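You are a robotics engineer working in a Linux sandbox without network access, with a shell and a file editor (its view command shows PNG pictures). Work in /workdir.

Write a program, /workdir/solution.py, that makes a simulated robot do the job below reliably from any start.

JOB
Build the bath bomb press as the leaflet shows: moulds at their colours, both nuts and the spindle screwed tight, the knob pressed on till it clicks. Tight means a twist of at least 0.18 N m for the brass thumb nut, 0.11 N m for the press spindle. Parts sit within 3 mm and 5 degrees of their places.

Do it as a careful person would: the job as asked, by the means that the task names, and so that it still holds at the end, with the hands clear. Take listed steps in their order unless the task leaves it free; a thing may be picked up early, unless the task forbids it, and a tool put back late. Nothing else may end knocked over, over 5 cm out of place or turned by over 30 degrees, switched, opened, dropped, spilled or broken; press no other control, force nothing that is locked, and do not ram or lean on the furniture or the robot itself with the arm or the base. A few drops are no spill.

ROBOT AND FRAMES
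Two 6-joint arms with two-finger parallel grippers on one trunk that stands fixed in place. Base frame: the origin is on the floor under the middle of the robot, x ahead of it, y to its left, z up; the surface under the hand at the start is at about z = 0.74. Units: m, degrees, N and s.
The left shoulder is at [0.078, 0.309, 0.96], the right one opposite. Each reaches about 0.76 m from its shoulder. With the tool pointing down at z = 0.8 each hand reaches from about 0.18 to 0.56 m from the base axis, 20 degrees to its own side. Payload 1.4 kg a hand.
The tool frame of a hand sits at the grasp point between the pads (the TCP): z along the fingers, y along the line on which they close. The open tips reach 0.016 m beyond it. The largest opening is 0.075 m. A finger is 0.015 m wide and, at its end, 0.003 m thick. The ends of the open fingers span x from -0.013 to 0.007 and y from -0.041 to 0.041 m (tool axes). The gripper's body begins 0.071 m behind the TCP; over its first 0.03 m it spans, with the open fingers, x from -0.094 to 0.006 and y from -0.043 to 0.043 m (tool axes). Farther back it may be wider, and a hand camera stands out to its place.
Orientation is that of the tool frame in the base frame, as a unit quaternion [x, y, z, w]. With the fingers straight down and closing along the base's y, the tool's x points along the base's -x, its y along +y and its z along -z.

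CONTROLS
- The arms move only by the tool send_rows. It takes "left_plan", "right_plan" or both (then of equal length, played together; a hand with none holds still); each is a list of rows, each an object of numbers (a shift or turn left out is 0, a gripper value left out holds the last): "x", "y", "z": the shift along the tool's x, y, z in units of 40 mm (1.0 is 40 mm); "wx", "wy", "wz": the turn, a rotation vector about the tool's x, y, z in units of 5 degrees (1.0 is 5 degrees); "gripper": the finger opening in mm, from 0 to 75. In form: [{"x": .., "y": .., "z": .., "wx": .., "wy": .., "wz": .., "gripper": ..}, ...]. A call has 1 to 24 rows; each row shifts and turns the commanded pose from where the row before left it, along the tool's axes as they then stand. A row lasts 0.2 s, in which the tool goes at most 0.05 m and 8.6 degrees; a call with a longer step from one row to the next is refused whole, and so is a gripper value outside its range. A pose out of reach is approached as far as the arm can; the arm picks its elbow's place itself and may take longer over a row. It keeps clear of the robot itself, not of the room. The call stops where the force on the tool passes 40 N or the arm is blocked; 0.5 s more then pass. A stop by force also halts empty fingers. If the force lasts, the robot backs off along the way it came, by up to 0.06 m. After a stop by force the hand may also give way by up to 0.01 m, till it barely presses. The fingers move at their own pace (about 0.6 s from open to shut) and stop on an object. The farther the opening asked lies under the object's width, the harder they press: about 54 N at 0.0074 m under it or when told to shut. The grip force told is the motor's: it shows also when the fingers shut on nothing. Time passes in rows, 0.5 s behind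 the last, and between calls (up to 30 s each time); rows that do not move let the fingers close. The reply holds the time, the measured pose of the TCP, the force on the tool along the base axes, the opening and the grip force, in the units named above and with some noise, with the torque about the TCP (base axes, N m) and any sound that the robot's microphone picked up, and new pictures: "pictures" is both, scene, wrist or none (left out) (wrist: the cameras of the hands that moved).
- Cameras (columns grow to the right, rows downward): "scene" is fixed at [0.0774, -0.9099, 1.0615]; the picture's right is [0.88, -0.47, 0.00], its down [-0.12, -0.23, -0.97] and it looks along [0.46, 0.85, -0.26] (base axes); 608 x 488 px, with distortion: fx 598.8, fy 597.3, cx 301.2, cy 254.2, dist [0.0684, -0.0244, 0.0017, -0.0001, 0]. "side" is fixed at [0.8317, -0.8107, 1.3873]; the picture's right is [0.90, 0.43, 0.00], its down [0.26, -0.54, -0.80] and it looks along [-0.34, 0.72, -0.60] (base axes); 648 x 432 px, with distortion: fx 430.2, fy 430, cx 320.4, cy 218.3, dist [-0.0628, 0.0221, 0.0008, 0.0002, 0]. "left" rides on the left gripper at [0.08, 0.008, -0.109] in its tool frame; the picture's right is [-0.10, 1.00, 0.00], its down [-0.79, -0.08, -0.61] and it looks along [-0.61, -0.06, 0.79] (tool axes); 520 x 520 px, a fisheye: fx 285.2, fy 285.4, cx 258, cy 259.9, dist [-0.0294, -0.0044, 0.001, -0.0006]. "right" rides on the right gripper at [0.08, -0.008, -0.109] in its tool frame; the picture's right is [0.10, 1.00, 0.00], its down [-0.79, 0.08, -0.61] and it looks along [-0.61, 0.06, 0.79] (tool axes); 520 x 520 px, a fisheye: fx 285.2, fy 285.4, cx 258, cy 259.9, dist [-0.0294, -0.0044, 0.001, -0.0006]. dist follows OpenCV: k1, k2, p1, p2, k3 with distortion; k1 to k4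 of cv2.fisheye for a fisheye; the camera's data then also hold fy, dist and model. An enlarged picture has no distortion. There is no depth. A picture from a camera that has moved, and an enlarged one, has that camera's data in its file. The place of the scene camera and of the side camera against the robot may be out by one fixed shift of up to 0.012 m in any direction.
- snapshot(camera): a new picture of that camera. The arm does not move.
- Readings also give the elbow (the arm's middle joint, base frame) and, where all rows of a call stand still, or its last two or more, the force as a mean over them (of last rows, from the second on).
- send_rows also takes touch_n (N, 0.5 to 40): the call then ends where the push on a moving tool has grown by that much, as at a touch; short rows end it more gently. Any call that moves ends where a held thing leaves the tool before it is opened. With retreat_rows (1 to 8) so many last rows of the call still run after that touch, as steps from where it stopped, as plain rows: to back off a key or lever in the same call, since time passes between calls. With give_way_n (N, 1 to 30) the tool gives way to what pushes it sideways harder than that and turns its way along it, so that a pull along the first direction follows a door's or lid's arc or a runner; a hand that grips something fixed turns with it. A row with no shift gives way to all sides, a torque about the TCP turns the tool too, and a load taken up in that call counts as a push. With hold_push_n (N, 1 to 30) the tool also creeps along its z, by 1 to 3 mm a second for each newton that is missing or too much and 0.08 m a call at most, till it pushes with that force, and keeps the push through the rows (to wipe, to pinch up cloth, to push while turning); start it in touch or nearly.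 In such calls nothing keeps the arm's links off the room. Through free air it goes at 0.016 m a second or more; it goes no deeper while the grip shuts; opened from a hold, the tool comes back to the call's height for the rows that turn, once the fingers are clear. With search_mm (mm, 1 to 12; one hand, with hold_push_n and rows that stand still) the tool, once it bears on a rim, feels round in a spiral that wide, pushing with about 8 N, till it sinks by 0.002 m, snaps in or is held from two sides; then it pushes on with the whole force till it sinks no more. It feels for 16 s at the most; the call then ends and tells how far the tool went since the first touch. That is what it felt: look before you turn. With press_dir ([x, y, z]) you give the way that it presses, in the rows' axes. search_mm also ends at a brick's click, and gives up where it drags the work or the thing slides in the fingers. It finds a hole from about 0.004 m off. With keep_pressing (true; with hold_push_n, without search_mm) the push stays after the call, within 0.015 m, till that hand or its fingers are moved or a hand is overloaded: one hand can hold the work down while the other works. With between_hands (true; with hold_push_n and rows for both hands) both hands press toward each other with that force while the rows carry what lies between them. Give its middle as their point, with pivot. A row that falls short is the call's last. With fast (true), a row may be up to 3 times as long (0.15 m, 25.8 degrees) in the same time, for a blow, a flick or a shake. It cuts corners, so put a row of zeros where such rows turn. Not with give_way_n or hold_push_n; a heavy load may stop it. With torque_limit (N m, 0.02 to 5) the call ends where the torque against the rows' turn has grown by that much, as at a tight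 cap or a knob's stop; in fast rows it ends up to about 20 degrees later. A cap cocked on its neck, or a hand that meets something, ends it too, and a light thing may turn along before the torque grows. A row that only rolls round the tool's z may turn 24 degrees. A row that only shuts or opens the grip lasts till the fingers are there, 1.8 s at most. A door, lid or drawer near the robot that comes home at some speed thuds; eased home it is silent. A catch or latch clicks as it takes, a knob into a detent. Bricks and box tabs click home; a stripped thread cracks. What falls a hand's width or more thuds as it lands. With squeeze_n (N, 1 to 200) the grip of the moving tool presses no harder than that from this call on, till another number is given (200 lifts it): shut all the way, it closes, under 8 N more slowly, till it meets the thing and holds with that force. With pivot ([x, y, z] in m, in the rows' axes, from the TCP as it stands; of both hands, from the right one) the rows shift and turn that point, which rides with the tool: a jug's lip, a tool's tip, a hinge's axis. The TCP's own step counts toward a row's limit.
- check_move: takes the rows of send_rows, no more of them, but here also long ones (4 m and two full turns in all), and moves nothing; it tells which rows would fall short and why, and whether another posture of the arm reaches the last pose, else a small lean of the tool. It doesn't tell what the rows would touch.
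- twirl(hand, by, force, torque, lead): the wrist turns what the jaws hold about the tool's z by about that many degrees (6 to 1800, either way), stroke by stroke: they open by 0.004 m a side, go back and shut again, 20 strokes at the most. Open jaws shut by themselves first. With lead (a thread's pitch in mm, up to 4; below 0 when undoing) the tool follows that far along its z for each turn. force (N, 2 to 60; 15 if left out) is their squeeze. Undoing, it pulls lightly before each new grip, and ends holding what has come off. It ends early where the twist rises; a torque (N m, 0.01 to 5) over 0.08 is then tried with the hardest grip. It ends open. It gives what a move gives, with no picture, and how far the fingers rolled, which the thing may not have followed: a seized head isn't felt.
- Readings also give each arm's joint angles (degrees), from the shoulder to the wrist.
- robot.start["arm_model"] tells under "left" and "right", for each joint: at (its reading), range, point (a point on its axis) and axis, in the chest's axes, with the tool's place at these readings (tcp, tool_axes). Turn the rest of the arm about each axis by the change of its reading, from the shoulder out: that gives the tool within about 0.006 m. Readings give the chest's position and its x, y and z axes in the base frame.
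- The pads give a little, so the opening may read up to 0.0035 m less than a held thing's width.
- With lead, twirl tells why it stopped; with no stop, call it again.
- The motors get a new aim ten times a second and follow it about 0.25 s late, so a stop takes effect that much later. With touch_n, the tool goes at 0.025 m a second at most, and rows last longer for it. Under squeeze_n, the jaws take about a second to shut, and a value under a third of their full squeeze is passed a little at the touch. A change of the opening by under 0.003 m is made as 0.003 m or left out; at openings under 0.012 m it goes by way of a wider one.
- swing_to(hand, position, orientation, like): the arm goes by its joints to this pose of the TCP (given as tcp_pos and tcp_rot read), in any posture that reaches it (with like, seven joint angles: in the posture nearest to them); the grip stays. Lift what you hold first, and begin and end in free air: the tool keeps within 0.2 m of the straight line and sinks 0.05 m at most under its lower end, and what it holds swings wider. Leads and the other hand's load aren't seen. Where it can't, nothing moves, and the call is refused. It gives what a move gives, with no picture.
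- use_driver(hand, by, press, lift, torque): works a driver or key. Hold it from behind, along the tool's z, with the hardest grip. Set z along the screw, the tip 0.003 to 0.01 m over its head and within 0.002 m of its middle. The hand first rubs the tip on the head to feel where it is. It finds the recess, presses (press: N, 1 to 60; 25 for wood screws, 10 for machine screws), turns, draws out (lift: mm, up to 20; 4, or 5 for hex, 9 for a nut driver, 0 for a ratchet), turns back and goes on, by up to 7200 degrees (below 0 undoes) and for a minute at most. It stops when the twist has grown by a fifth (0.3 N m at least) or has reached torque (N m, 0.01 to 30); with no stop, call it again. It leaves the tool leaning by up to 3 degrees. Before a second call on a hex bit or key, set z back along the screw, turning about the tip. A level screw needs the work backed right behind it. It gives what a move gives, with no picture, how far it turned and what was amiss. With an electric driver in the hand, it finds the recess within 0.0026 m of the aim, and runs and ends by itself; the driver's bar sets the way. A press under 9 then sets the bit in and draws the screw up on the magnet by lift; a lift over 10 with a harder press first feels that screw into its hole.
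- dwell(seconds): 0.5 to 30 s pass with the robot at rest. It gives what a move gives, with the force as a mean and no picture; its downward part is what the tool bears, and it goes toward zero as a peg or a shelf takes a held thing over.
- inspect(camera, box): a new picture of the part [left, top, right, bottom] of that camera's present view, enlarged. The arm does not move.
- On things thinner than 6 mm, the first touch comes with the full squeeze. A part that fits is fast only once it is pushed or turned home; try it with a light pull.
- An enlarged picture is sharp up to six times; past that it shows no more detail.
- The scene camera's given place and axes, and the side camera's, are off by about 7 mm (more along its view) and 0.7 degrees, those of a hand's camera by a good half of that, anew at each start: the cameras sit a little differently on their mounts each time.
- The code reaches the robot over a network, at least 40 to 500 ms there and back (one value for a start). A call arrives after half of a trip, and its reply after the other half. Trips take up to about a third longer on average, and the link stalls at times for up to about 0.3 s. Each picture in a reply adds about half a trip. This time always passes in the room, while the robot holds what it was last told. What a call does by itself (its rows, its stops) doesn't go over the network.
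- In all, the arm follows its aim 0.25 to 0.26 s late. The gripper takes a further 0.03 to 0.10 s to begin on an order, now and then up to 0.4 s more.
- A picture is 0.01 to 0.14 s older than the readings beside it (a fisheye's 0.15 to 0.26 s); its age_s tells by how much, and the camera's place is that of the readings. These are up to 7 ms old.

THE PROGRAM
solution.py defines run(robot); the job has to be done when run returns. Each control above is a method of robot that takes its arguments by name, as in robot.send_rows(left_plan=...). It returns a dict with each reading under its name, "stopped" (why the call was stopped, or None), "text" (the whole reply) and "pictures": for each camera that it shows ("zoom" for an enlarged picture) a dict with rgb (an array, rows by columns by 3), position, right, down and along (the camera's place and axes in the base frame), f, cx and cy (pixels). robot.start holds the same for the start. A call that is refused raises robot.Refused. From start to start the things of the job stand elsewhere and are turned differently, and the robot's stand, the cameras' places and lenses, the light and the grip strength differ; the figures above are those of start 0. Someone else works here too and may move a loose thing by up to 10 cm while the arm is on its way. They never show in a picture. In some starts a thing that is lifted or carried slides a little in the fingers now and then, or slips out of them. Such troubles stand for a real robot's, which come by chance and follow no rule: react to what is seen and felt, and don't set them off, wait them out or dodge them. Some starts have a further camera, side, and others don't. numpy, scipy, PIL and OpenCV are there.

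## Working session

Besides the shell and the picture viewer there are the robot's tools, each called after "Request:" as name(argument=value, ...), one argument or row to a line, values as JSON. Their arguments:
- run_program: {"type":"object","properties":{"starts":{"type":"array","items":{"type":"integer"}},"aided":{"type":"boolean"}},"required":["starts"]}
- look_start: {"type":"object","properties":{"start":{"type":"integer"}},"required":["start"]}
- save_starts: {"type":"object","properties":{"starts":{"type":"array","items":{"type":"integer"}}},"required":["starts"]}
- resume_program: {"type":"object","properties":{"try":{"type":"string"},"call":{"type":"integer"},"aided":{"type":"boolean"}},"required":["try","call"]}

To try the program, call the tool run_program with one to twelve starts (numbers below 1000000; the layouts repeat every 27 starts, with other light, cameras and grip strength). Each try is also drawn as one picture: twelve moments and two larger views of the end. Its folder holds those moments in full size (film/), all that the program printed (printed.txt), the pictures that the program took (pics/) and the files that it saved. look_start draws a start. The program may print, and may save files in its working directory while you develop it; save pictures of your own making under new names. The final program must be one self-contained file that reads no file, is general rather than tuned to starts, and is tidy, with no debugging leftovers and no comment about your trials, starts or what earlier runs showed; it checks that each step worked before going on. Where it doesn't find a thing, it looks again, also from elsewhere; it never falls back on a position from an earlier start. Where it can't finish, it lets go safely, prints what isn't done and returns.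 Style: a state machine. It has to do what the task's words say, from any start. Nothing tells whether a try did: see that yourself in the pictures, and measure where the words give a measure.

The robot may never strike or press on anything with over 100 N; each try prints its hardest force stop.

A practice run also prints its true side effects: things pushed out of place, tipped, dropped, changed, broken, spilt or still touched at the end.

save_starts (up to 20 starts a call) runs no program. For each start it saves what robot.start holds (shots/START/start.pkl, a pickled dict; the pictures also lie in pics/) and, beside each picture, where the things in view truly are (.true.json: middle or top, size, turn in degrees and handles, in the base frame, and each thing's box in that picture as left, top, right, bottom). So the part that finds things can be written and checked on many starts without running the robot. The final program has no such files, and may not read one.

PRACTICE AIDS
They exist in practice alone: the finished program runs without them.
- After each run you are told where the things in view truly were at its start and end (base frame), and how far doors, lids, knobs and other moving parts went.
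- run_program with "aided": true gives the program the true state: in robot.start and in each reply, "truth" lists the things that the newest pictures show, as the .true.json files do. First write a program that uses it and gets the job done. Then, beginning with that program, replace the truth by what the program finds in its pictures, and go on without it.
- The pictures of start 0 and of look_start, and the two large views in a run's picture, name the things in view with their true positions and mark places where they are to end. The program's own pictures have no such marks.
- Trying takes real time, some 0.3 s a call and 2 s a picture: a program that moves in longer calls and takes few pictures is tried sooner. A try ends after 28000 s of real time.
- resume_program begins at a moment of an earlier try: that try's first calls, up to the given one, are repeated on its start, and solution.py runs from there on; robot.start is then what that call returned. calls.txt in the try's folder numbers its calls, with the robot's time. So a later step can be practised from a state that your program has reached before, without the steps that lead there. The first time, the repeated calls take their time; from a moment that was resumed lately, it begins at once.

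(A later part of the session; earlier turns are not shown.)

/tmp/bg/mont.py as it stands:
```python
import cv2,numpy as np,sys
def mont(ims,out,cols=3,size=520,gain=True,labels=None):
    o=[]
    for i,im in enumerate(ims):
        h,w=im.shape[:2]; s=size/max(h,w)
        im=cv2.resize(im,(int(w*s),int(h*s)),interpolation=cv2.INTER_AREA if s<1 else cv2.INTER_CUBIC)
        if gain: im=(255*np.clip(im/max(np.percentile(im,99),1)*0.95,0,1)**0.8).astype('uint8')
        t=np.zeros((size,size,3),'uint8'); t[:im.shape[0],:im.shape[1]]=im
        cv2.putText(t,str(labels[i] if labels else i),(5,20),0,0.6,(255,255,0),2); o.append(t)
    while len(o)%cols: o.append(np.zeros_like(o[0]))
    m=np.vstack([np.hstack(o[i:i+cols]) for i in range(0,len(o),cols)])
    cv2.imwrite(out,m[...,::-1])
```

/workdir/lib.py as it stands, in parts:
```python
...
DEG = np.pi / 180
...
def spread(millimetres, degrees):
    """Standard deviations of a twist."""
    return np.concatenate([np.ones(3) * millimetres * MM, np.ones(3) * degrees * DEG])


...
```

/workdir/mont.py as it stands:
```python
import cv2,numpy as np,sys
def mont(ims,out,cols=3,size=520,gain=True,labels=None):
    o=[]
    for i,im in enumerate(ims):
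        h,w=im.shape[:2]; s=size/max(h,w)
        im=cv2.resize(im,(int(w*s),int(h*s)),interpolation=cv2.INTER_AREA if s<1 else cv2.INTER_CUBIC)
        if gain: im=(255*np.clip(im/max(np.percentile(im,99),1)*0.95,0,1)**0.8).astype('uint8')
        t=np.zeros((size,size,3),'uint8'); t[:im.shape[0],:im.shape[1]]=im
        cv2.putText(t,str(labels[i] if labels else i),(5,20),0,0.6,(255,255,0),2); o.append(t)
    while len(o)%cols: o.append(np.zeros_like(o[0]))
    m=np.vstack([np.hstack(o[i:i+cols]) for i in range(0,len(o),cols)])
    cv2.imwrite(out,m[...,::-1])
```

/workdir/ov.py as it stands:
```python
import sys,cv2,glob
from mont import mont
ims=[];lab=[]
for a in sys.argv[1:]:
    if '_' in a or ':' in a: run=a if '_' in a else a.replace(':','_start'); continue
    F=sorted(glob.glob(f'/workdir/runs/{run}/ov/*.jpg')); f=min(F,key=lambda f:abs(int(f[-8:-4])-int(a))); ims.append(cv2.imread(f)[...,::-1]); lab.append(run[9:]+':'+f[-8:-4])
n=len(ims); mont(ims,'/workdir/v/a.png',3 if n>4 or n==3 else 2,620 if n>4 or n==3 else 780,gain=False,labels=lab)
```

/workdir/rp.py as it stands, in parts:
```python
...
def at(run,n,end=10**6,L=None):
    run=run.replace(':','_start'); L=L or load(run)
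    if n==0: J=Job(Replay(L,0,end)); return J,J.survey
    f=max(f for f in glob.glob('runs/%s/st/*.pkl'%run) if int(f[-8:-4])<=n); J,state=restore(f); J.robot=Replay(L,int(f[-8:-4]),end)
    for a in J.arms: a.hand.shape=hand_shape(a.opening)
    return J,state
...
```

View /workdir/v/a.png

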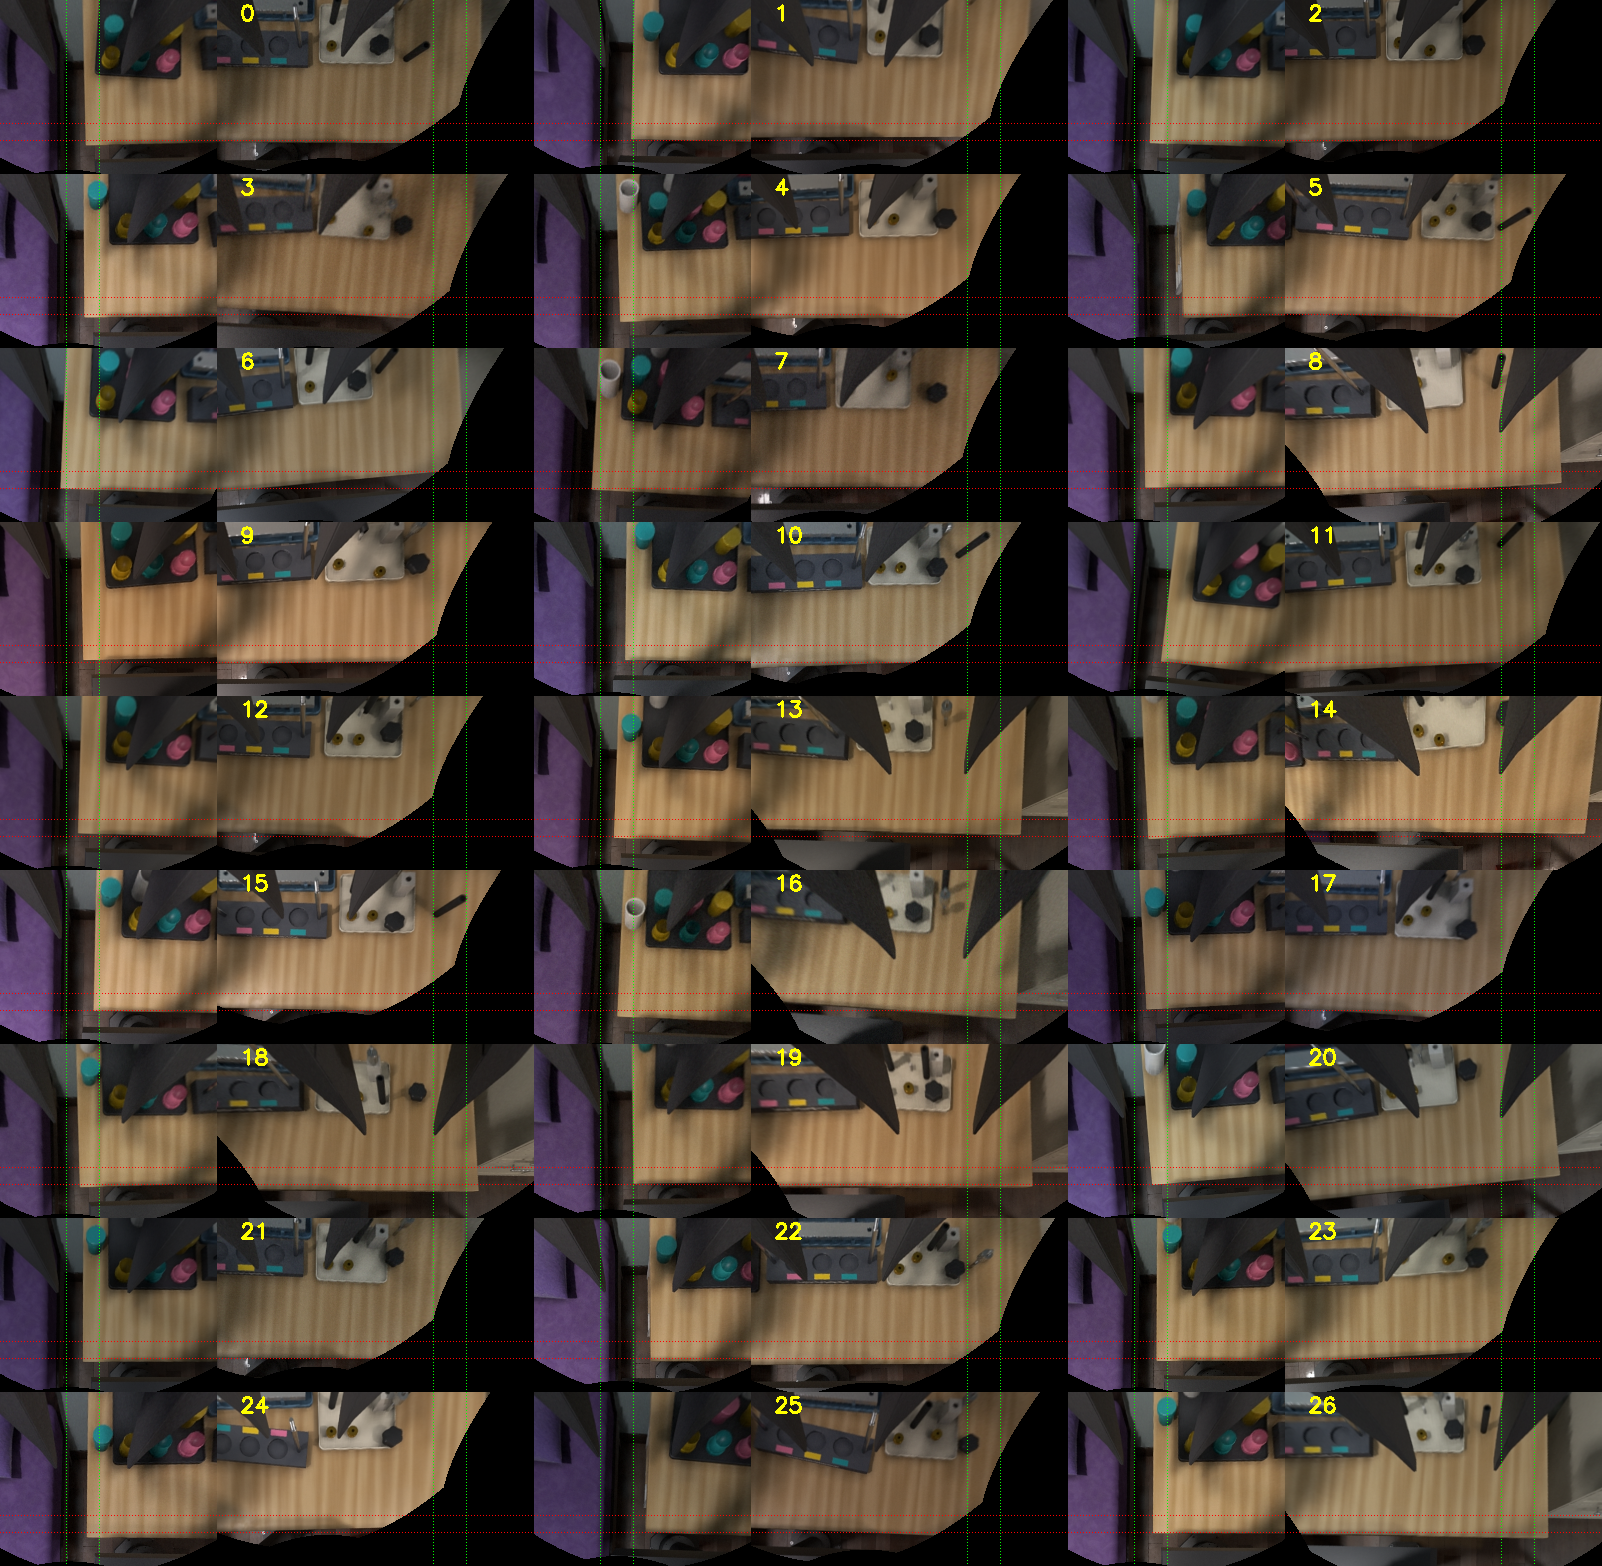

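```bash
cd /workdir && awk '$1>=270 && $1<=442' runs/023_start68/notes.txt | grep -v 'route\|align' | cut -c1-150
```

```text
 271  465     look l base:0.73 pupp:0.95
 271  465   sits [-0.63 -0.09 -1.26] 0.4
 271  465 == tick_off pink upper mould left
 271  465   ticked [-0.49 78.91 25.82]
 271  465 == choose pink upper mould left
 271  465   sits [ 240.21 -163.94  -15.73] 0.4
 271  465 == plan tube left
 271  465   plan right True 1.3 0.2 [ 0.34  0.   -0.94] [ 542.24 -300.58  743.02] [-0.  0.  1.]
 271  465 == grasp tube right
 274  477   shifted cream tray [11.01 -1.57  1.16 -0.24  0.05  0.14] 0.46 0.79
 274  477   shifted tube [ 9.72 -0.99  0.41  0.18 -0.11 -0.03] 0.34 0.94
 274  477     look r tube:0.94 bar:0.37 nut:0.26 nut:0.25 cream:0.79 plate:0.38
 274  477   at grasp [ -0.41 -15.58 -43.22   1.43   0.17   0.97]
 276  479   shifted tube [ 3.   -0.23  0.26 -0.    0.07 -0.02] 0.11 0.96
 276  479     look r tube:0.96 bar:0.26 nut:0.32 nut:0.31 plate:0.40
 276  479   at grasp [  2.56   1.39 -32.61  -0.98  -0.22  -0.43]
 278  482   shifted tube [-3.22  0.59  0.32  0.08 -0.   -0.01] 0.29 0.96
 278  482     look r tube:0.96 bar:0.37 nut:0.17 nut:0.19 plate:0.42
 278  482   at grasp [-1.1   0.32  1.01  0.38  0.04  0.16]
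 279  484   took tube 19.8
 281  486     look r tube:0.84 bar:0.27 nut:0.27 nut:0.12 plate:0.40
 281  486   in hand [ 0.97  0.22 -0.69 -0.14  0.14  0.03]
 281  486 == bring tube right
 283  491     look r base:0.23 tupp:0.08 yupp:0.41 pupp:0.19 tube:0.90 bar:0.33 plate:0.44
 283  491   lost base [301.62  -0.   759.46]
 283  491 TROUBLE the base is not where it was
 283  491 == recover tube right
 285  494     look r tupp:0.36 yupp:0.46 tube:0.87
 285  494 == choose tube right
 285  494 == search tube right
 288  503     look l 
 290  507     look l 
 290  507 == choose tube right
 290  507 == set_down tube right
 290  507   stage [ 400. -180.  740.] [0. 0. 1.] [0. 0. 1.]
 293  516     look r tube:0.92
 295  521   set down [-1.21  1.63 -0.47  0.49  0.28  0.18]
 298  524     look r tube:0.80
 298  524 == choose tube right
 298  524 == check_base base right
 298  524   base [301.99   1.31 759.04] 0.36848785502645715
 298  524 == choose base right
 298  524   sits [ 95.71 -41.81 -18.58] 3.4
 298  524 == plan tube right
 298  524   plan right True 1.3 0.2 [ 0.34  0.   -0.94] [ 398.78 -176.86  739.92] [ 0.02 -0.06  1.  ]
 298  524 == grasp tube right
 301  534     look r tube:0.79
 301  534   at grasp [ -1.57   1.64 -47.44  -0.2    0.55   1.84]
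 303  536     look r tube:0.72
 303  536   at grasp [ -1.48  -0.09 -28.56   0.44  -0.14  -0.47]
 305  539     look r tube:0.69
 305  539   at grasp [ 0.9   0.23 -0.74 -0.27  0.15 -0.  ]
 306  541   took tube 20.5
 308  543     look r tube:0.91
 308  543   in hand [-0.71 -0.06  0.57  0.15 -2.91 -0.06]
 308  543 == bring tube right
 310  547     look r tube:0.89 base:0.77
 310  547 == enter tube right
 312  550     look r tube:0.85 base:0.73
 314  552     look r tube:0.92 base:0.81
 314  552   entered [ 0.96 -0.03 -6.63 -0.01 -0.22 -0.14]
 316  555     look r tube:0.92 base:0.80
 319  559     look r tube:0.89 base:0.74
 319  559   entered [-0.1   0.38 -5.32  0.03 -0.15 -0.15]
 319  559 == lower tube right
 321  563     look r tube:0.76 base:0.75
 321  563   seated [ 0.02  0.59  0.75 -0.01  0.27 -0.48]
 321  563 == release tube right
 324  567   shifted base [-0.1  -1.31  0.61 -0.13  0.27 -0.12] 0.59 0.71
 324  567     look r tube:0.85 base:0.71
 324  567   sits [-0.01  0.39  0.46] 0.5
 324  567 == tick_off tube right
 324  567   ticked [  -0.09 -136.78    0.03]
 324  567 == choose tube right
 324  567   sits [ 289.47 -649.99  -17.42] 0.5
 324  567 == plan tube right
 324  567   plan right True 1.25 0.25 [-0.42  0.   -0.91] [ 592.48 -512.15  740.  ] [-0. -0.  1.]
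 324  567 == grasp tube right
 326  575   shifted cream tray [-9.45  0.33 -1.53  0.04  0.82  0.11] 0.37 0.8
 326  575     look r tube:0.85 cream:0.80
 326  575   at grasp [  9.51   0.15 -43.12  -0.03   1.79   0.3 ]
 328  577   shifted tube [ 7.79 -2.73  1.72  0.01  0.1  -0.01] 0.49 0.66
 328  577     look r tube:0.66 knob:0.15 spind:0.39
 328  577   at grasp [ -3.28   0.4  -41.67  -0.19  -2.52  -0.47]
 330  579     look r tube:0.86 knob:0.31 spind:0.40
 330  579   at grasp [  0.61   0.43 -27.91   0.09   0.13   0.21]
 332  582     look r tube:0.83 spind:0.23
 332  582   at grasp [-0.    1.43  2.43 -0.17 -0.02  0.07]
 334  584   shifted tube [-0.18 -1.92  0.5   0.1   0.05  0.  ] 0.33 0.84
 334  584     look r tube:0.84 knob:0.19 spind:0.28
 334  584   at grasp [5.8  0.64 1.63 0.23 1.03 0.14]
 336  586     look r tube:0.87 spind:0.10
 336  586   at grasp [-2.58  0.96 -1.35 -0.24 -0.47 -0.12]
 338  588     look r tube:0.84 spind:0.30
 338  588   at grasp [ 1.98 -1.27  0.54  0.23  0.35  0.09]
 339  590   took tube 20.2
 341  591     look r tube:0.84 spind:0.25
 341  591   in hand [-2.2   0.19 -0.18  0.1  -0.37 -0.13]
 341  591 == bring tube right
 344  600     look r pupp:0.26 tube:0.77 plate:0.39 base:0.19
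 344  600   lost base [301.94   0.45 759.03]
 344  600 TROUBLE the base is not where it was
 344  600 == recover tube right
 346  603     look r tube:0.87
 346  603 == choose tube right
 346  603 == search tube right
 349  613     look l 
 351  617     look l 
 351  617 == choose tube right
 351  617 == set_down tube right
 351  617   stage [380.   0. 740.] [0. 0. 1.] [0. 0. 1.]
 354  628     look r tube:0.90
 356  632   set down [ 1.92  0.36 -0.44  0.11 -0.49 -0.03]
 359  635     look r tube:0.90
 359  635 == choose tube right
 359  635 == check_base base right
 359  635   base [301.38   1.41 759.17] 0.2885009066326829
 359  635 == choose base right
 359  635   sits [  78.94 -136.68  -18.89] 0.5
 359  635 == plan tube right
 359  635   plan left True 1.3 0.2 [ 0.34  0.   -0.94] [380.19   2.12 739.76] [-0.  0.  1.]
 359  635 == grasp tube left
 362  648   shifted cream tray [-0.09  5.73 -0.13 -0.04 -0.07 -1.86] 0.17 0.8
 362  648     look l tube:0.92 cream:0.80
 362  648   at grasp [  2.11   1.17 -44.84  -0.33   0.23   0.38]
 364  651     look l tube:0.93
 364  651   at grasp [  0.13   0.27 -29.31   0.03   0.22   0.35]
 366  653     look l yupp:0.46 tube:0.89
 366  653   at grasp [ 0.24  0.23 -1.27  0.04 -0.21 -0.13]
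 367  655   took tube 19.8
 369  657     look l tube:0.87
 369  657   in hand [-0.    0.11  0.62  0.19  0.07  0.26]
 369  657 == bring tube left
 371  661     look l tube:0.80 base:0.82
 371  661 == enter tube left
 373  663     look l tube:0.83 base:0.79
 375  666     look l tube:0.78 base:0.75
 375  666   entered [-0.66 -0.02 -7.    0.03 -0.14  0.08]
 377  669     look l tube:0.81 base:0.78
 381  674     look l tube:0.85 base:0.83
 381  674   entered [-0.39  0.02 -6.28 -0.03  0.17 -0.04]
 381  674 == lower tube left
 383  678     look l tube:0.92 base:0.72
 383  678   seated [ 0.07 -0.21  0.73  0.02  0.08 -0.1 ]
 383  678 == release tube left
 386  682     look l tube:0.84 base:0.71
 386  682   sits [-0.32 -0.14  0.93] 0.4
 386  682 == tick_off tube left
 386  682   ticked [ -0.27 137.02   0.06]
 386  682 == choose tube left
 386  682   sits [269.04 -72.87 -65.39] [268.4  -72.87 -65.77] 0.1
 386  682 == plan plate left
 386  682   plan right True 0.63 0.02 [ 0.17  0.   -0.98] [570.76 -69.95 755.42] [ 0.01 -0.    1.  ]
 386  682 == grasp plate right
 389  693     look r bar:0.16 plate:0.24 blue :0.00 base:0.30
 389  693 TROUBLE the plate is not where it was
 389  693 == recover plate right
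 391  697   stopped: stopped in row 7 (right hand): the force on the tool passed its limit at 40 N (the readings are from after the stop); the command
 391  697 TROUBLE stopped in row 7 (right hand): the force on the tool passed its limit at 40 N (the readings are from after the stop); the commanded 
 391  697 == recover plate right
 394  701   shifted plate [22.87 10.77  7.05 -0.14 -1.34 -0.22] 0.25 0.93
 394  701     look r bar:0.27 plate:0.93 base:0.41
 394  701 == choose plate right
 394  701   sits [292.14 -62.22 -58.93] [290.49 -62.22 -58.57] 1.2
 394  701 == plan plate right
 394  701   plan right False 0.21 1.23 [ 0.   -0.82 -0.57] [593.33 -59.16 762.15] [-0.02  0.    1.  ]
 394  701 == grasp plate right
 397  718     look r bar:0.33 plate:0.30 blue :0.15
 397  718 TROUBLE the plate is not where it was
 397  718 == recover plate right
 400  722   shifted plate [-22.24  -9.52  -5.49   0.43   0.7    0.25] 0.28 0.92
 400  722     look r plate:0.92
 400  722 == choose plate right
 400  722   sits [268.81 -69.94 -64.33] [269.65 -69.93 -66.64] 0.7
 400  722 == plan plate right
 400  722   plan right True 0.64 0.02 [ 0.17  0.   -0.98] [571.21 -66.99 755.52] [-0.   -0.01  1.  ]
 400  722 == grasp plate right
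 403  734   shifted plate [21.82 -0.68  0.52  1.03 -0.99 -0.13] 0.05 0.8
 403  734     look r bar:0.32 plate:0.80 blue :0.02
 403  734   at grasp [ -0.86 -18.77 -41.66   0.85  -1.11  -0.43]
 403  734   replan 1.49 -0.63
 403  734 == plan plate right
 403  734   plan right False -1.6 2.07 [ 0.11 -0.77 -0.63] [593.13 -67.64 755.74] [-0.02 -0.03  1.  ]
 403  734 == grasp plate right
 406  748     look r bar:0.26 plate:0.35 blue :0.24
 406  748 TROUBLE the plate is not where it was
 406  748 == recover plate right
 409  753   shifted plate [-22.58  -0.22  -0.27  -0.84   0.74   0.15] 0.3 0.95
 409  753     look r plate:0.95
 409  753 == choose plate right
 409  753   sits [268.23 -70.14 -64.08] [269.51 -70.12 -67.32] 1.0
 409  753 == plan plate right
 409  753   plan right True 0.69 0.02 [ 0.17  0.   -0.98] [570.83 -67.18 755.32] [-0.01 -0.01  1.  ]
 409  753 == grasp plate right
 412  764   shifted blue tray [ 5.26 11.22  0.08 -0.01 -0.04  0.27] 0.37 0.75
 412  764     look r bar:0.16 plate:0.72 blue :0.75
 412  764   at grasp [ -4.09  -0.69 -44.89   0.31   0.09  -1.04]
 414  766   shifted plate [11.54  0.1  -0.73 -0.09 -0.1   0.49] 0.5 0.79
 414  766     look r bar:0.13 plate:0.79
 414  766   at grasp [ -2.95 -15.87 -23.59   0.85  -0.11   0.58]
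 416  770 TROUBLE the right hand is held up
 416  770 == recover plate right
 419  774   shifted plate [10.58  7.59  3.9  -0.75 -1.18 -0.83] 0.35 0.89
 419  774     look r bar:0.27 plate:0.89 base:0.33
 419  774 == choose plate right
 419  774   sits [291.28 -61.85 -63.13] [289.66 -61.84 -61.23] 1.9
 419  774 == plan plate right
 419  774   plan right False -0.68 1.23 [ 0.   -0.82 -0.57] [592.39 -58.75 758.75] [-0.03  0.01  1.  ]
 419  774 == grasp plate right
 422  790   shifted blue tray [  2.39 -19.73   0.15  -0.1    0.11   0.71] 0.45 0.55
 422  790     look r bar:0.38 plate:0.30 blue :0.55
 422  790 TROUBLE the plate is not where it was
 422  790 == recover plate right
 425  794   shifted plate [-20.88  -9.5   -2.23   0.81   1.32   0.31] 0.22 0.95
 425  794     look r plate:0.95
 425  794 == choose plate right
 425  794   sits [269.13 -69.92 -64.69] [270.05 -69.91 -66.88] 0.7
 425  794 == plan plate right
 425  794   plan right True 0.65 0.02 [ 0.17  0.   -0.98] [571.5  -66.91 755.26] [-0.   -0.01  1.  ]
 425  794 == grasp plate right
 428  806     look r bar:0.28 plate:0.43 blue :0.77 base:0.48
 428  806 TROUBLE the plate is not where it was
 428  806 == recover plate right
 431  813 TROUBLE the right hand is held up
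 431  813 == recover plate right
 434  817     look r bar:0.26 plate:0.27 base:0.34
 434  817   lost plate [571.56 -66.92 755.25]
 434  817 == choose plate right
 434  817 == search plate right
 435  821   stopped: stopped in row 3 (right hand): the force on the tool passed its limit at 40 N (the readings are from after the stop); the command
 435  821 TROUBLE stopped in row 3 (right hand): the force on the tool passed its limit at 40 N (the readings are from after the stop); the commanded 
 435  821 == recover plate right
 438  825   stopped: stopped in row 2 (right hand): the force on the tool passed its limit at 40 N (the readings are from after the stop); the command
 438  825 TROUBLE stopped in row 2 (right hand): the force on the tool passed its limit at 40 N (the readings are from after the stop); the commanded 
 438  825 == recover plate right
 441  831 TROUBLE the right hand is held up
 441  831 == recover plate right
 441  831 == finish plate right
```

View /workdir/runs/023_start68/film.png

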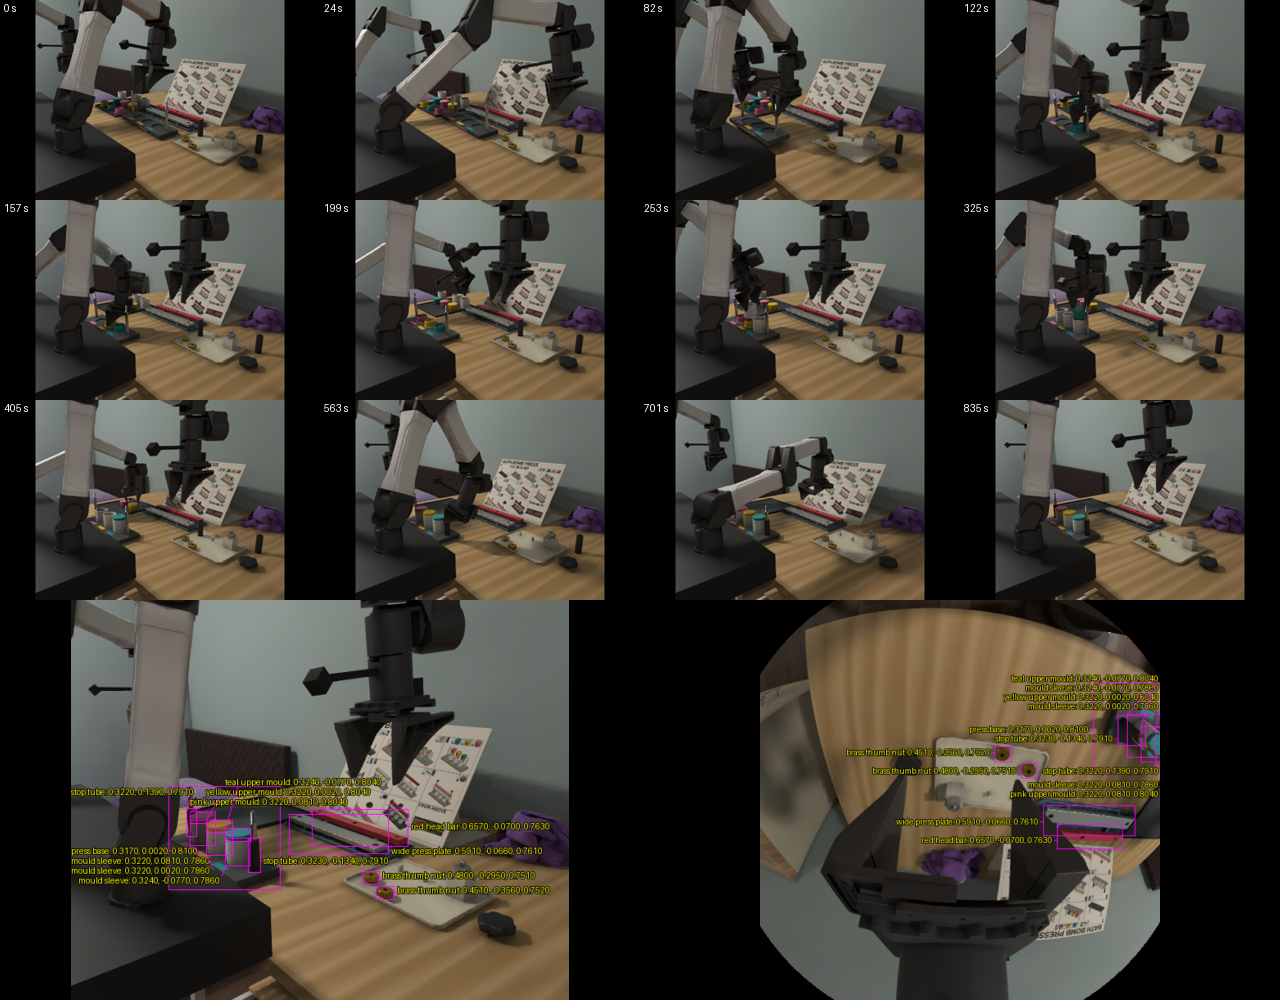

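```bash
cd /workdir && cat cl.py; python cl.py 023:68 386 400; python ov.py 023:68 274 283 389 394 397 400
```

```text
import sys; from tools import *
from lib import *
run,a,b=sys.argv[1].replace(':','_start'),int(sys.argv[2]),int(sys.argv[3]); L=load(run)
for i in range(a,b+1):
    n,k,r=L[i]
    if n=='snapshot': print(i,'snap',k['camera']); continue
    sides=[s for s in('left','right') if s+'_plan' in k]
    for s in sides:
        print(i,s[0],len(k[s+'_plan']),{x:y for x,y in k.items() if 'plan' not in x},'t%.0f'%r.get('clock',0),np.round(r[s+'_tcp_pos'],3),np.round(np.array(r[s+'_joint angles'])[JOINTS]),'F',r[s+'_contact_force'],'g',r[s+'_grip_width'],r['stopped'] or '', (r['text'].split('\n')[0][:150] if len(sys.argv)>4 else ''))
386 snap left
387 l 16 {} t688 [0.31 0.43 0.97] [-23.  10.  96.  73.  90. -20.] F [-0.6, -0.3, -0.6] g 0.0317  
388 r 19 {} t693 [ 0.59 -0.07  0.84] [ 17.  64.  43.  60.  83. 109.] F [-3.0, -0.5, -1.3] g 0.056  
389 snap right
390 r 1 {'squeeze_n': 200} t695 [ 0.59 -0.07  0.83] [ 18.  64.  43.  60.  83. 110.] F [-2.7, -0.8, -0.1] g 0.0682  
391 r 7 {} t697 [ 0.61 -0.06  0.86] [ 18.  64.  40.  57.  83. 110.] F [1.4, 0.7, 0.1] g 0.0682 stopped in row 7 (right hand): the force on the tool passed its limit at 40 N (the readings are from after the stop); the commanded pose is now the measured one 
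392 r 1 {'squeeze_n': 200} t699 [ 0.61 -0.06  0.86] [ 18.  64.  39.  59.  83. 110.] F [2.7, 0.6, 0.4] g 0.0749  
393 r 7 {} t701 [ 0.61 -0.06  0.9 ] [ 17.  60.  37.  63.  82. 110.] F [-1.7, -0.9, -0.9] g 0.0749  
394 snap right
395 r 24 {} t716 [ 0.53 -0.04  0.87] [ 41.  67.  36.  61. 130. -12.] F [-4.0, -3.8, -0.7] g 0.0285  
396 r 9 {} t718 [ 0.52 -0.04  0.85] [ 44.  44. 106. -26. 128. -59.] F [1.5, 0.4, 0.0] g 0.0285  
397 snap right
398 r 1 {'squeeze_n': 200} t720 [ 0.52 -0.04  0.84] [ 44.  44. 108. -27. 128. -59.] F [0.3, 1.2, 1.0] g 0.0406  
399 r 7 {} t722 [ 0.52 -0.04  0.88] [ 44.  37. 108. -18. 128. -60.] F [0.8, -0.1, 0.0] g 0.0406  
400 snap right
```

View /workdir/v/a.png

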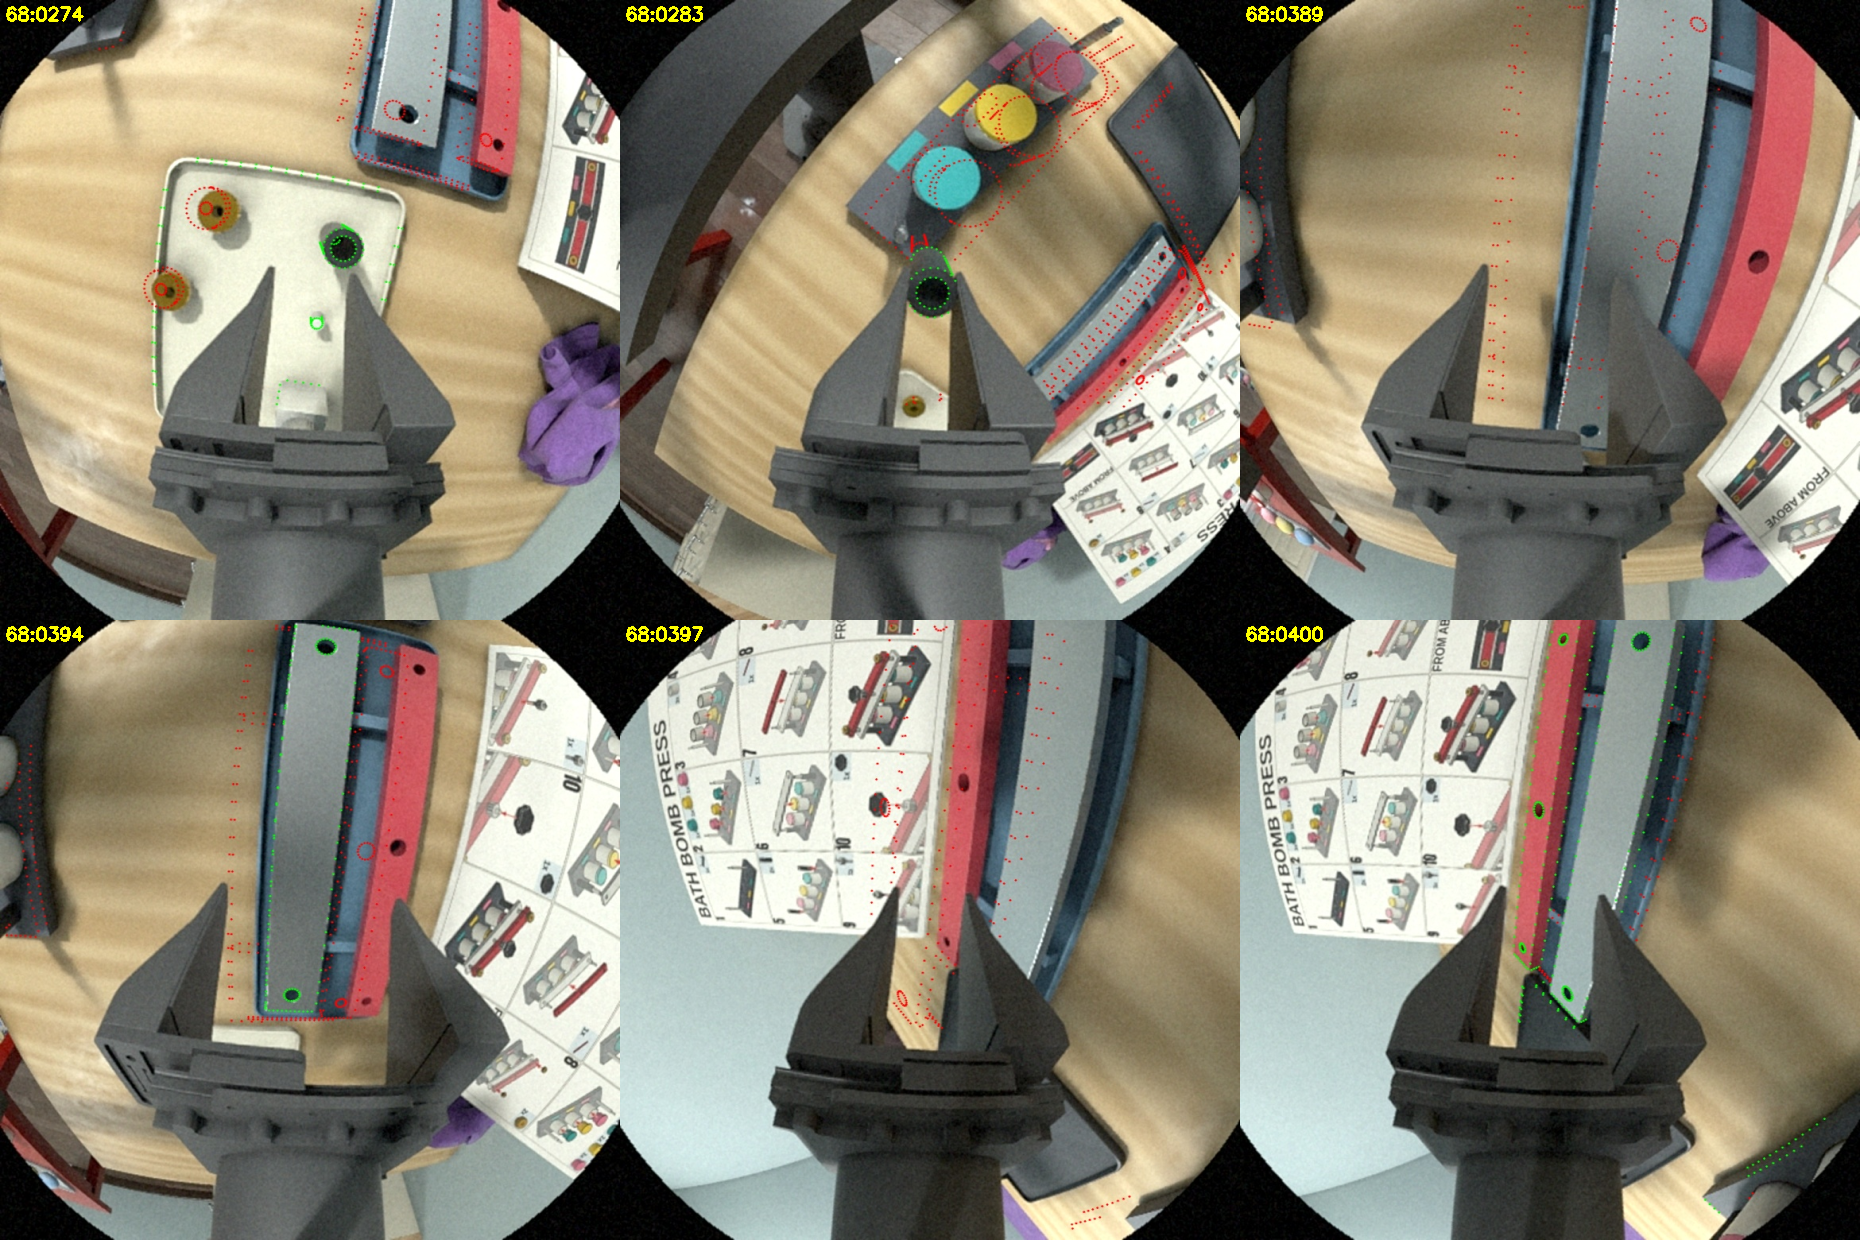

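```bash
cd /workdir && awk '$1<=45' runs/023_start68/notes.txt | grep -v 'route\|align\|found' | cut -c1-190; python cl.py 023:68 410 442; cat > t41.py <<'EOF'
from rp import *
import sys
for a in sys.argv[1:]:
    run,n=a.rsplit(':',1); J,_=at(run,int(n)); W=J.world
    for arm in J.arms:
        sd=np.sqrt(np.diag(W.cov))
        print(a,arm.side[0],'off',arm.errors[:6]/DEG,'flex',arm.errors[6:12]/DEG,'stand',arm.errors[18:]/spread(1,1))
        print('      sd     ',sd[arm.block][:6]/DEG,'    ',sd[arm.block][6:12]/DEG,'cam',sd[arm.camera.block]/spread(1,1), np.degrees(arm.limits[5]))
EOF
python t41.py 023:68:19 023:68:271 023:68:386 023:68:434
```

```text
   0    0 == survey base right
   2    3     look r 
   3    3     look l 
   5    8     look r 
   6    8     look l 
   8   13     look r 
   9   13     look l 
  11   18     look r 
  12   18     look l 
  14   23     look r 
  15   23     look l 
  17   27     look r 
  18   27     look l 
  18   27   unsure
  18   27   unsure
  18   27 missing []
  18   27 == choose base right
  18   27 == check_base base right
  18   27   base [454.96 -65.61 759.  ] -3.762812346297041
  18   27 == grasp_base base right
  18   27   post left 2.3
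  18   27   post right 2.5
  20   62     look l base:0.81
  22   67     look r base:0.78
  24   70     look l base:0.81
  25   70     look r base:0.81
  27   74   shifted base [-0.89 -1.37 -0.17  0.12  0.02 -0.05] 0.69 0.84
  27   74     look l base:0.84
  28   74     look r base:0.82
  29   76 == move_base base right
  36   90     look l base:0.84
  37   90     look r base:0.80
  37   90 == choose base right
  37   90 == check_base base right
  37   90   base [301.82   0.48 759.11] 0.4483007783169438
  37   90 == choose base right
  37   90   sits [140.05 326.06 -10.15] 1.2
  37   90 == plan teal lower mould right
  37   90   plan left True 1.45 0.05 [ 0.09  0.   -1.  ] [439.95 249.64 744.21] [ 0.02 -0.01  1.  ]
  37   90 == grasp teal lower mould left
  40  100     look l tlow:0.71 black:0.64
  40  100   at grasp [ -0.74   0.74 -48.86   0.32  -0.22  -0.57]
  42  102     look l tlow:0.73
  42  102   at grasp [  0.74  -0.39 -28.28  -0.03  -0.1    0.3 ]
  44  105     look l tlow:0.67
  44  105   at grasp [ 0.05 -0.69 -1.8   0.01  0.12  0.19]
410 r 24 {} t762 [ 0.56 -0.06  0.82] [19. 67. 39. 63. 84. 81.] F [-7.1, -2.3, -1.8] g 0.0566  
411 r 7 {} t764 [ 0.59 -0.07  0.83] [ 17.  64.  44.  58.  82. 108.] F [3.9, 1.2, 0.7] g 0.0566  
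412 snap right
413 r 4 {} t766 [ 0.59 -0.06  0.81] [ 18.  64.  48.  54.  82. 110.] F [1.5, 1.1, -0.8] g 0.0566  
414 snap right
415 r 4 {} t769 [ 0.61 -0.06  0.84] [ 18.  68.  37.  58.  82. 110.] F [-6.6, -1.2, -0.2] g 0.0566  
416 r 4 {} t770 [ 0.61 -0.06  0.85] [ 18.  66.  38.  59.  82. 109.] F [-0.8, 0.2, 0.0] g 0.0566  
417 r 1 {'squeeze_n': 200} t772 [ 0.61 -0.06  0.84] [ 18.  66.  39.  58.  82. 109.] F [3.1, 0.2, 0.9] g 0.0685  
418 r 7 {} t774 [ 0.6  -0.06  0.88] [ 18.  62.  38.  63.  82. 109.] F [0.3, 0.1, -0.5] g 0.0685  
419 snap right
420 r 24 {} t788 [ 0.54 -0.04  0.85] [ 41.  67.  40.  56. 132. -12.] F [5.5, 4.5, -1.0] g 0.0285  
421 r 9 {} t790 [ 0.53 -0.04  0.84] [ 44.  46. 106. -31. 128. -60.] F [0.9, -0.4, 0.4] g 0.0285  
422 snap right
423 r 1 {'squeeze_n': 200} t792 [ 0.53 -0.04  0.84] [ 44.  46. 107. -32. 128. -60.] F [-0.4, -0.1, 0.2] g 0.0406  
424 r 7 {} t794 [ 0.52 -0.04  0.88] [ 44.  39. 108. -25. 128. -61.] F [0.0, 0.5, -1.2] g 0.0406  
425 snap right
426 r 24 {} t804 [ 0.58 -0.05  0.85] [20. 66. 36. 61. 86. 76.] F [-5.5, -2.0, -2.9] g 0.0566  
427 r 8 {} t806 [ 0.59 -0.06  0.84] [ 18.  64.  42.  60.  82. 109.] F [2.8, 1.5, 0.8] g 0.0566  
428 snap right
429 r 1 {'squeeze_n': 200} t809 [ 0.59 -0.06  0.84] [ 18.  64.  44.  59.  82. 109.] F [2.9, -0.3, -0.1] g 0.0685  
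430 r 7 {} t811 [ 0.61 -0.06  0.9 ] [ 18.  62.  36.  61.  82. 109.] F [-8.4, -3.0, -2.0] g 0.0685  
431 r 8 {} t813 [ 0.61 -0.06  0.9 ] [ 17.  61.  38.  60.  81. 110.] F [2.0, 0.0, 0.1] g 0.0685  
432 r 1 {'squeeze_n': 200} t815 [ 0.61 -0.06  0.9 ] [ 17.  61.  39.  59.  81. 110.] F [-1.2, 0.3, 0.0] g 0.0749  
433 r 7 {} t817 [ 0.61 -0.06  0.93] [ 17.  57.  39.  61.  81. 110.] F [-20.1, -6.1, -8.3] g 0.0749  
434 snap right
435 r 24 {} t821 [ 0.61 -0.06  0.91] [ 17.  58.  41.  60.  81. 108.] F [3.9, 1.2, 0.4] g 0.0749 stopped in row 3 (right hand): the force on the tool passed its limit at 40 N (the readings are from after the stop); the commanded pose is now the measured one 
436 r 1 {'squeeze_n': 200} t822 [ 0.6  -0.06  0.9 ] [ 17.  59.  40.  61.  81. 108.] F [5.2, 2.2, 0.4] g 0.0749  
437 r 7 {} t824 [ 0.61 -0.06  0.95] [ 17.  55.  38.  61.  81. 108.] F [-22.5, -6.2, -8.6] g 0.0749  
438 r 7 {} t825 [ 0.61 -0.06  0.92] [ 17.  56.  41.  59.  81. 108.] F [5.8, 1.2, 1.1] g 0.0749 stopped in row 2 (right hand): the force on the tool passed its limit at 40 N (the readings are from after the stop); the commanded pose is now the measured one 
439 r 1 {'squeeze_n': 200} t826 [ 0.6  -0.06  0.92] [ 17.  57.  41.  61.  81. 108.] F [6.9, 1.6, 0.0] g 0.0749  
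440 r 7 {} t829 [ 0.61 -0.06  0.95] [ 17.  55.  39.  62.  81. 109.] F [-29.5, -8.8, -12.1] g 0.0749  
441 r 5 {} t831 [ 0.6  -0.06  0.96] [ 17.  55.  38.  63.  81. 109.] F [-1.6, 0.4, 0.0] g 0.0749  
442 r 18 {} t835 [ 0.31 -0.44  0.98] [-24.   2. 101.  66.  92. -22.] F [0.9, 0.1, 2.6] g 0.0749  
023:68:19 l off [ 0.02  0.36 -0.28  0.78  0.26 -2.79] flex [0.   0.05 0.16 0.4  1.83 0.  ] stand [ 0.64 -0.28  0.75  0.19 -0.96  0.06]
      sd      [0.64 0.51 0.62 0.75 0.29 0.29]      [0.   0.02 0.09 0.28 0.93 0.  ] cam [0.55 0.26 0.22 0.12 0.2  0.1 ] [-118.  118.]
023:68:19 r off [-0.24 -1.06  0.44  8.99 -2.52 -2.18] flex [0.   0.02 0.24 0.38 1.31 0.  ] stand [ 23.12 -10.55  -9.82  -0.5    0.02  -0.27]
      sd      [0.64 0.45 0.68 0.9  0.26 0.31]      [0.   0.03 0.1  0.28 0.99 0.  ] cam [0.54 0.26 0.22 0.12 0.19 0.11] [-118.  118.]
023:68:271 l off [-0.25 -0.07  0.05  1.41  0.24 -2.66] flex [0.   0.05 0.06 0.52 1.66 0.  ] stand [ 3.91 -1.85 -4.68  0.16 -1.09 -0.07]
      sd      [0.57 0.14 0.19 0.08 0.04 0.06]      [0.   0.01 0.04 0.09 0.38 0.  ] cam [0.12 0.07 0.08 0.03 0.04 0.04] [-118.  118.]
023:68:271 r off [-0.08 -1.16  0.56  8.71 -2.39 -2.07] flex [0.   0.04 0.24 0.54 1.2  0.  ] stand [ 22.91 -11.91  -8.59  -0.44   0.05  -0.15]
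      sd      [0.58 0.35 0.49 0.4  0.17 0.21]      [0.   0.02 0.08 0.25 0.97 0.  ] cam [0.36 0.21 0.2  0.1  0.13 0.08] [-118.  118.]
023:68:386 l off [-0.24 -0.03  0.14  1.44  0.25 -2.68] flex [0.   0.05 0.05 0.45 1.07 0.  ] stand [ 5.28 -2.37 -4.95  0.1  -1.17 -0.07]
      sd      [0.56 0.1  0.17 0.07 0.04 0.06]      [0.   0.01 0.03 0.07 0.23 0.  ] cam [0.11 0.06 0.08 0.02 0.04 0.03] [-118.  118.]
023:68:386 r off [-0.28 -1.07  0.47  9.26 -2.57 -1.83] flex [ 0.    0.04  0.12  0.63 -0.03  0.  ] stand [ 18.11 -17.14 -10.55  -0.54   0.19   0.28]
      sd      [0.58 0.2  0.24 0.11 0.07 0.1 ]      [0.   0.01 0.04 0.11 0.31 0.  ] cam [0.18 0.11 0.15 0.05 0.07 0.05] [-118.  118.]
023:68:434 l off [-0.22 -0.04  0.15  1.44  0.25 -2.68] flex [0.   0.05 0.04 0.45 1.06 0.  ] stand [ 5.16 -2.26 -4.85  0.1  -1.16 -0.06]
      sd      [0.56 0.1  0.17 0.07 0.04 0.06]      [0.   0.01 0.03 0.07 0.23 0.  ] cam [0.11 0.06 0.08 0.02 0.04 0.03] [-118.  118.]
023:68:434 r off [-0.17 -1.2   0.05  9.64 -2.64 -1.88] flex [ 0.    0.06  0.15  0.39 -0.01  0.  ] stand [ 18.09 -18.1  -11.84  -0.61   0.2    0.17]
      sd      [0.58 0.19 0.23 0.1  0.05 0.08]      [0.   0.01 0.04 0.09 0.26 0.  ] cam [0.15 0.09 0.12 0.04 0.06 0.04] [-118.  118.]
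```

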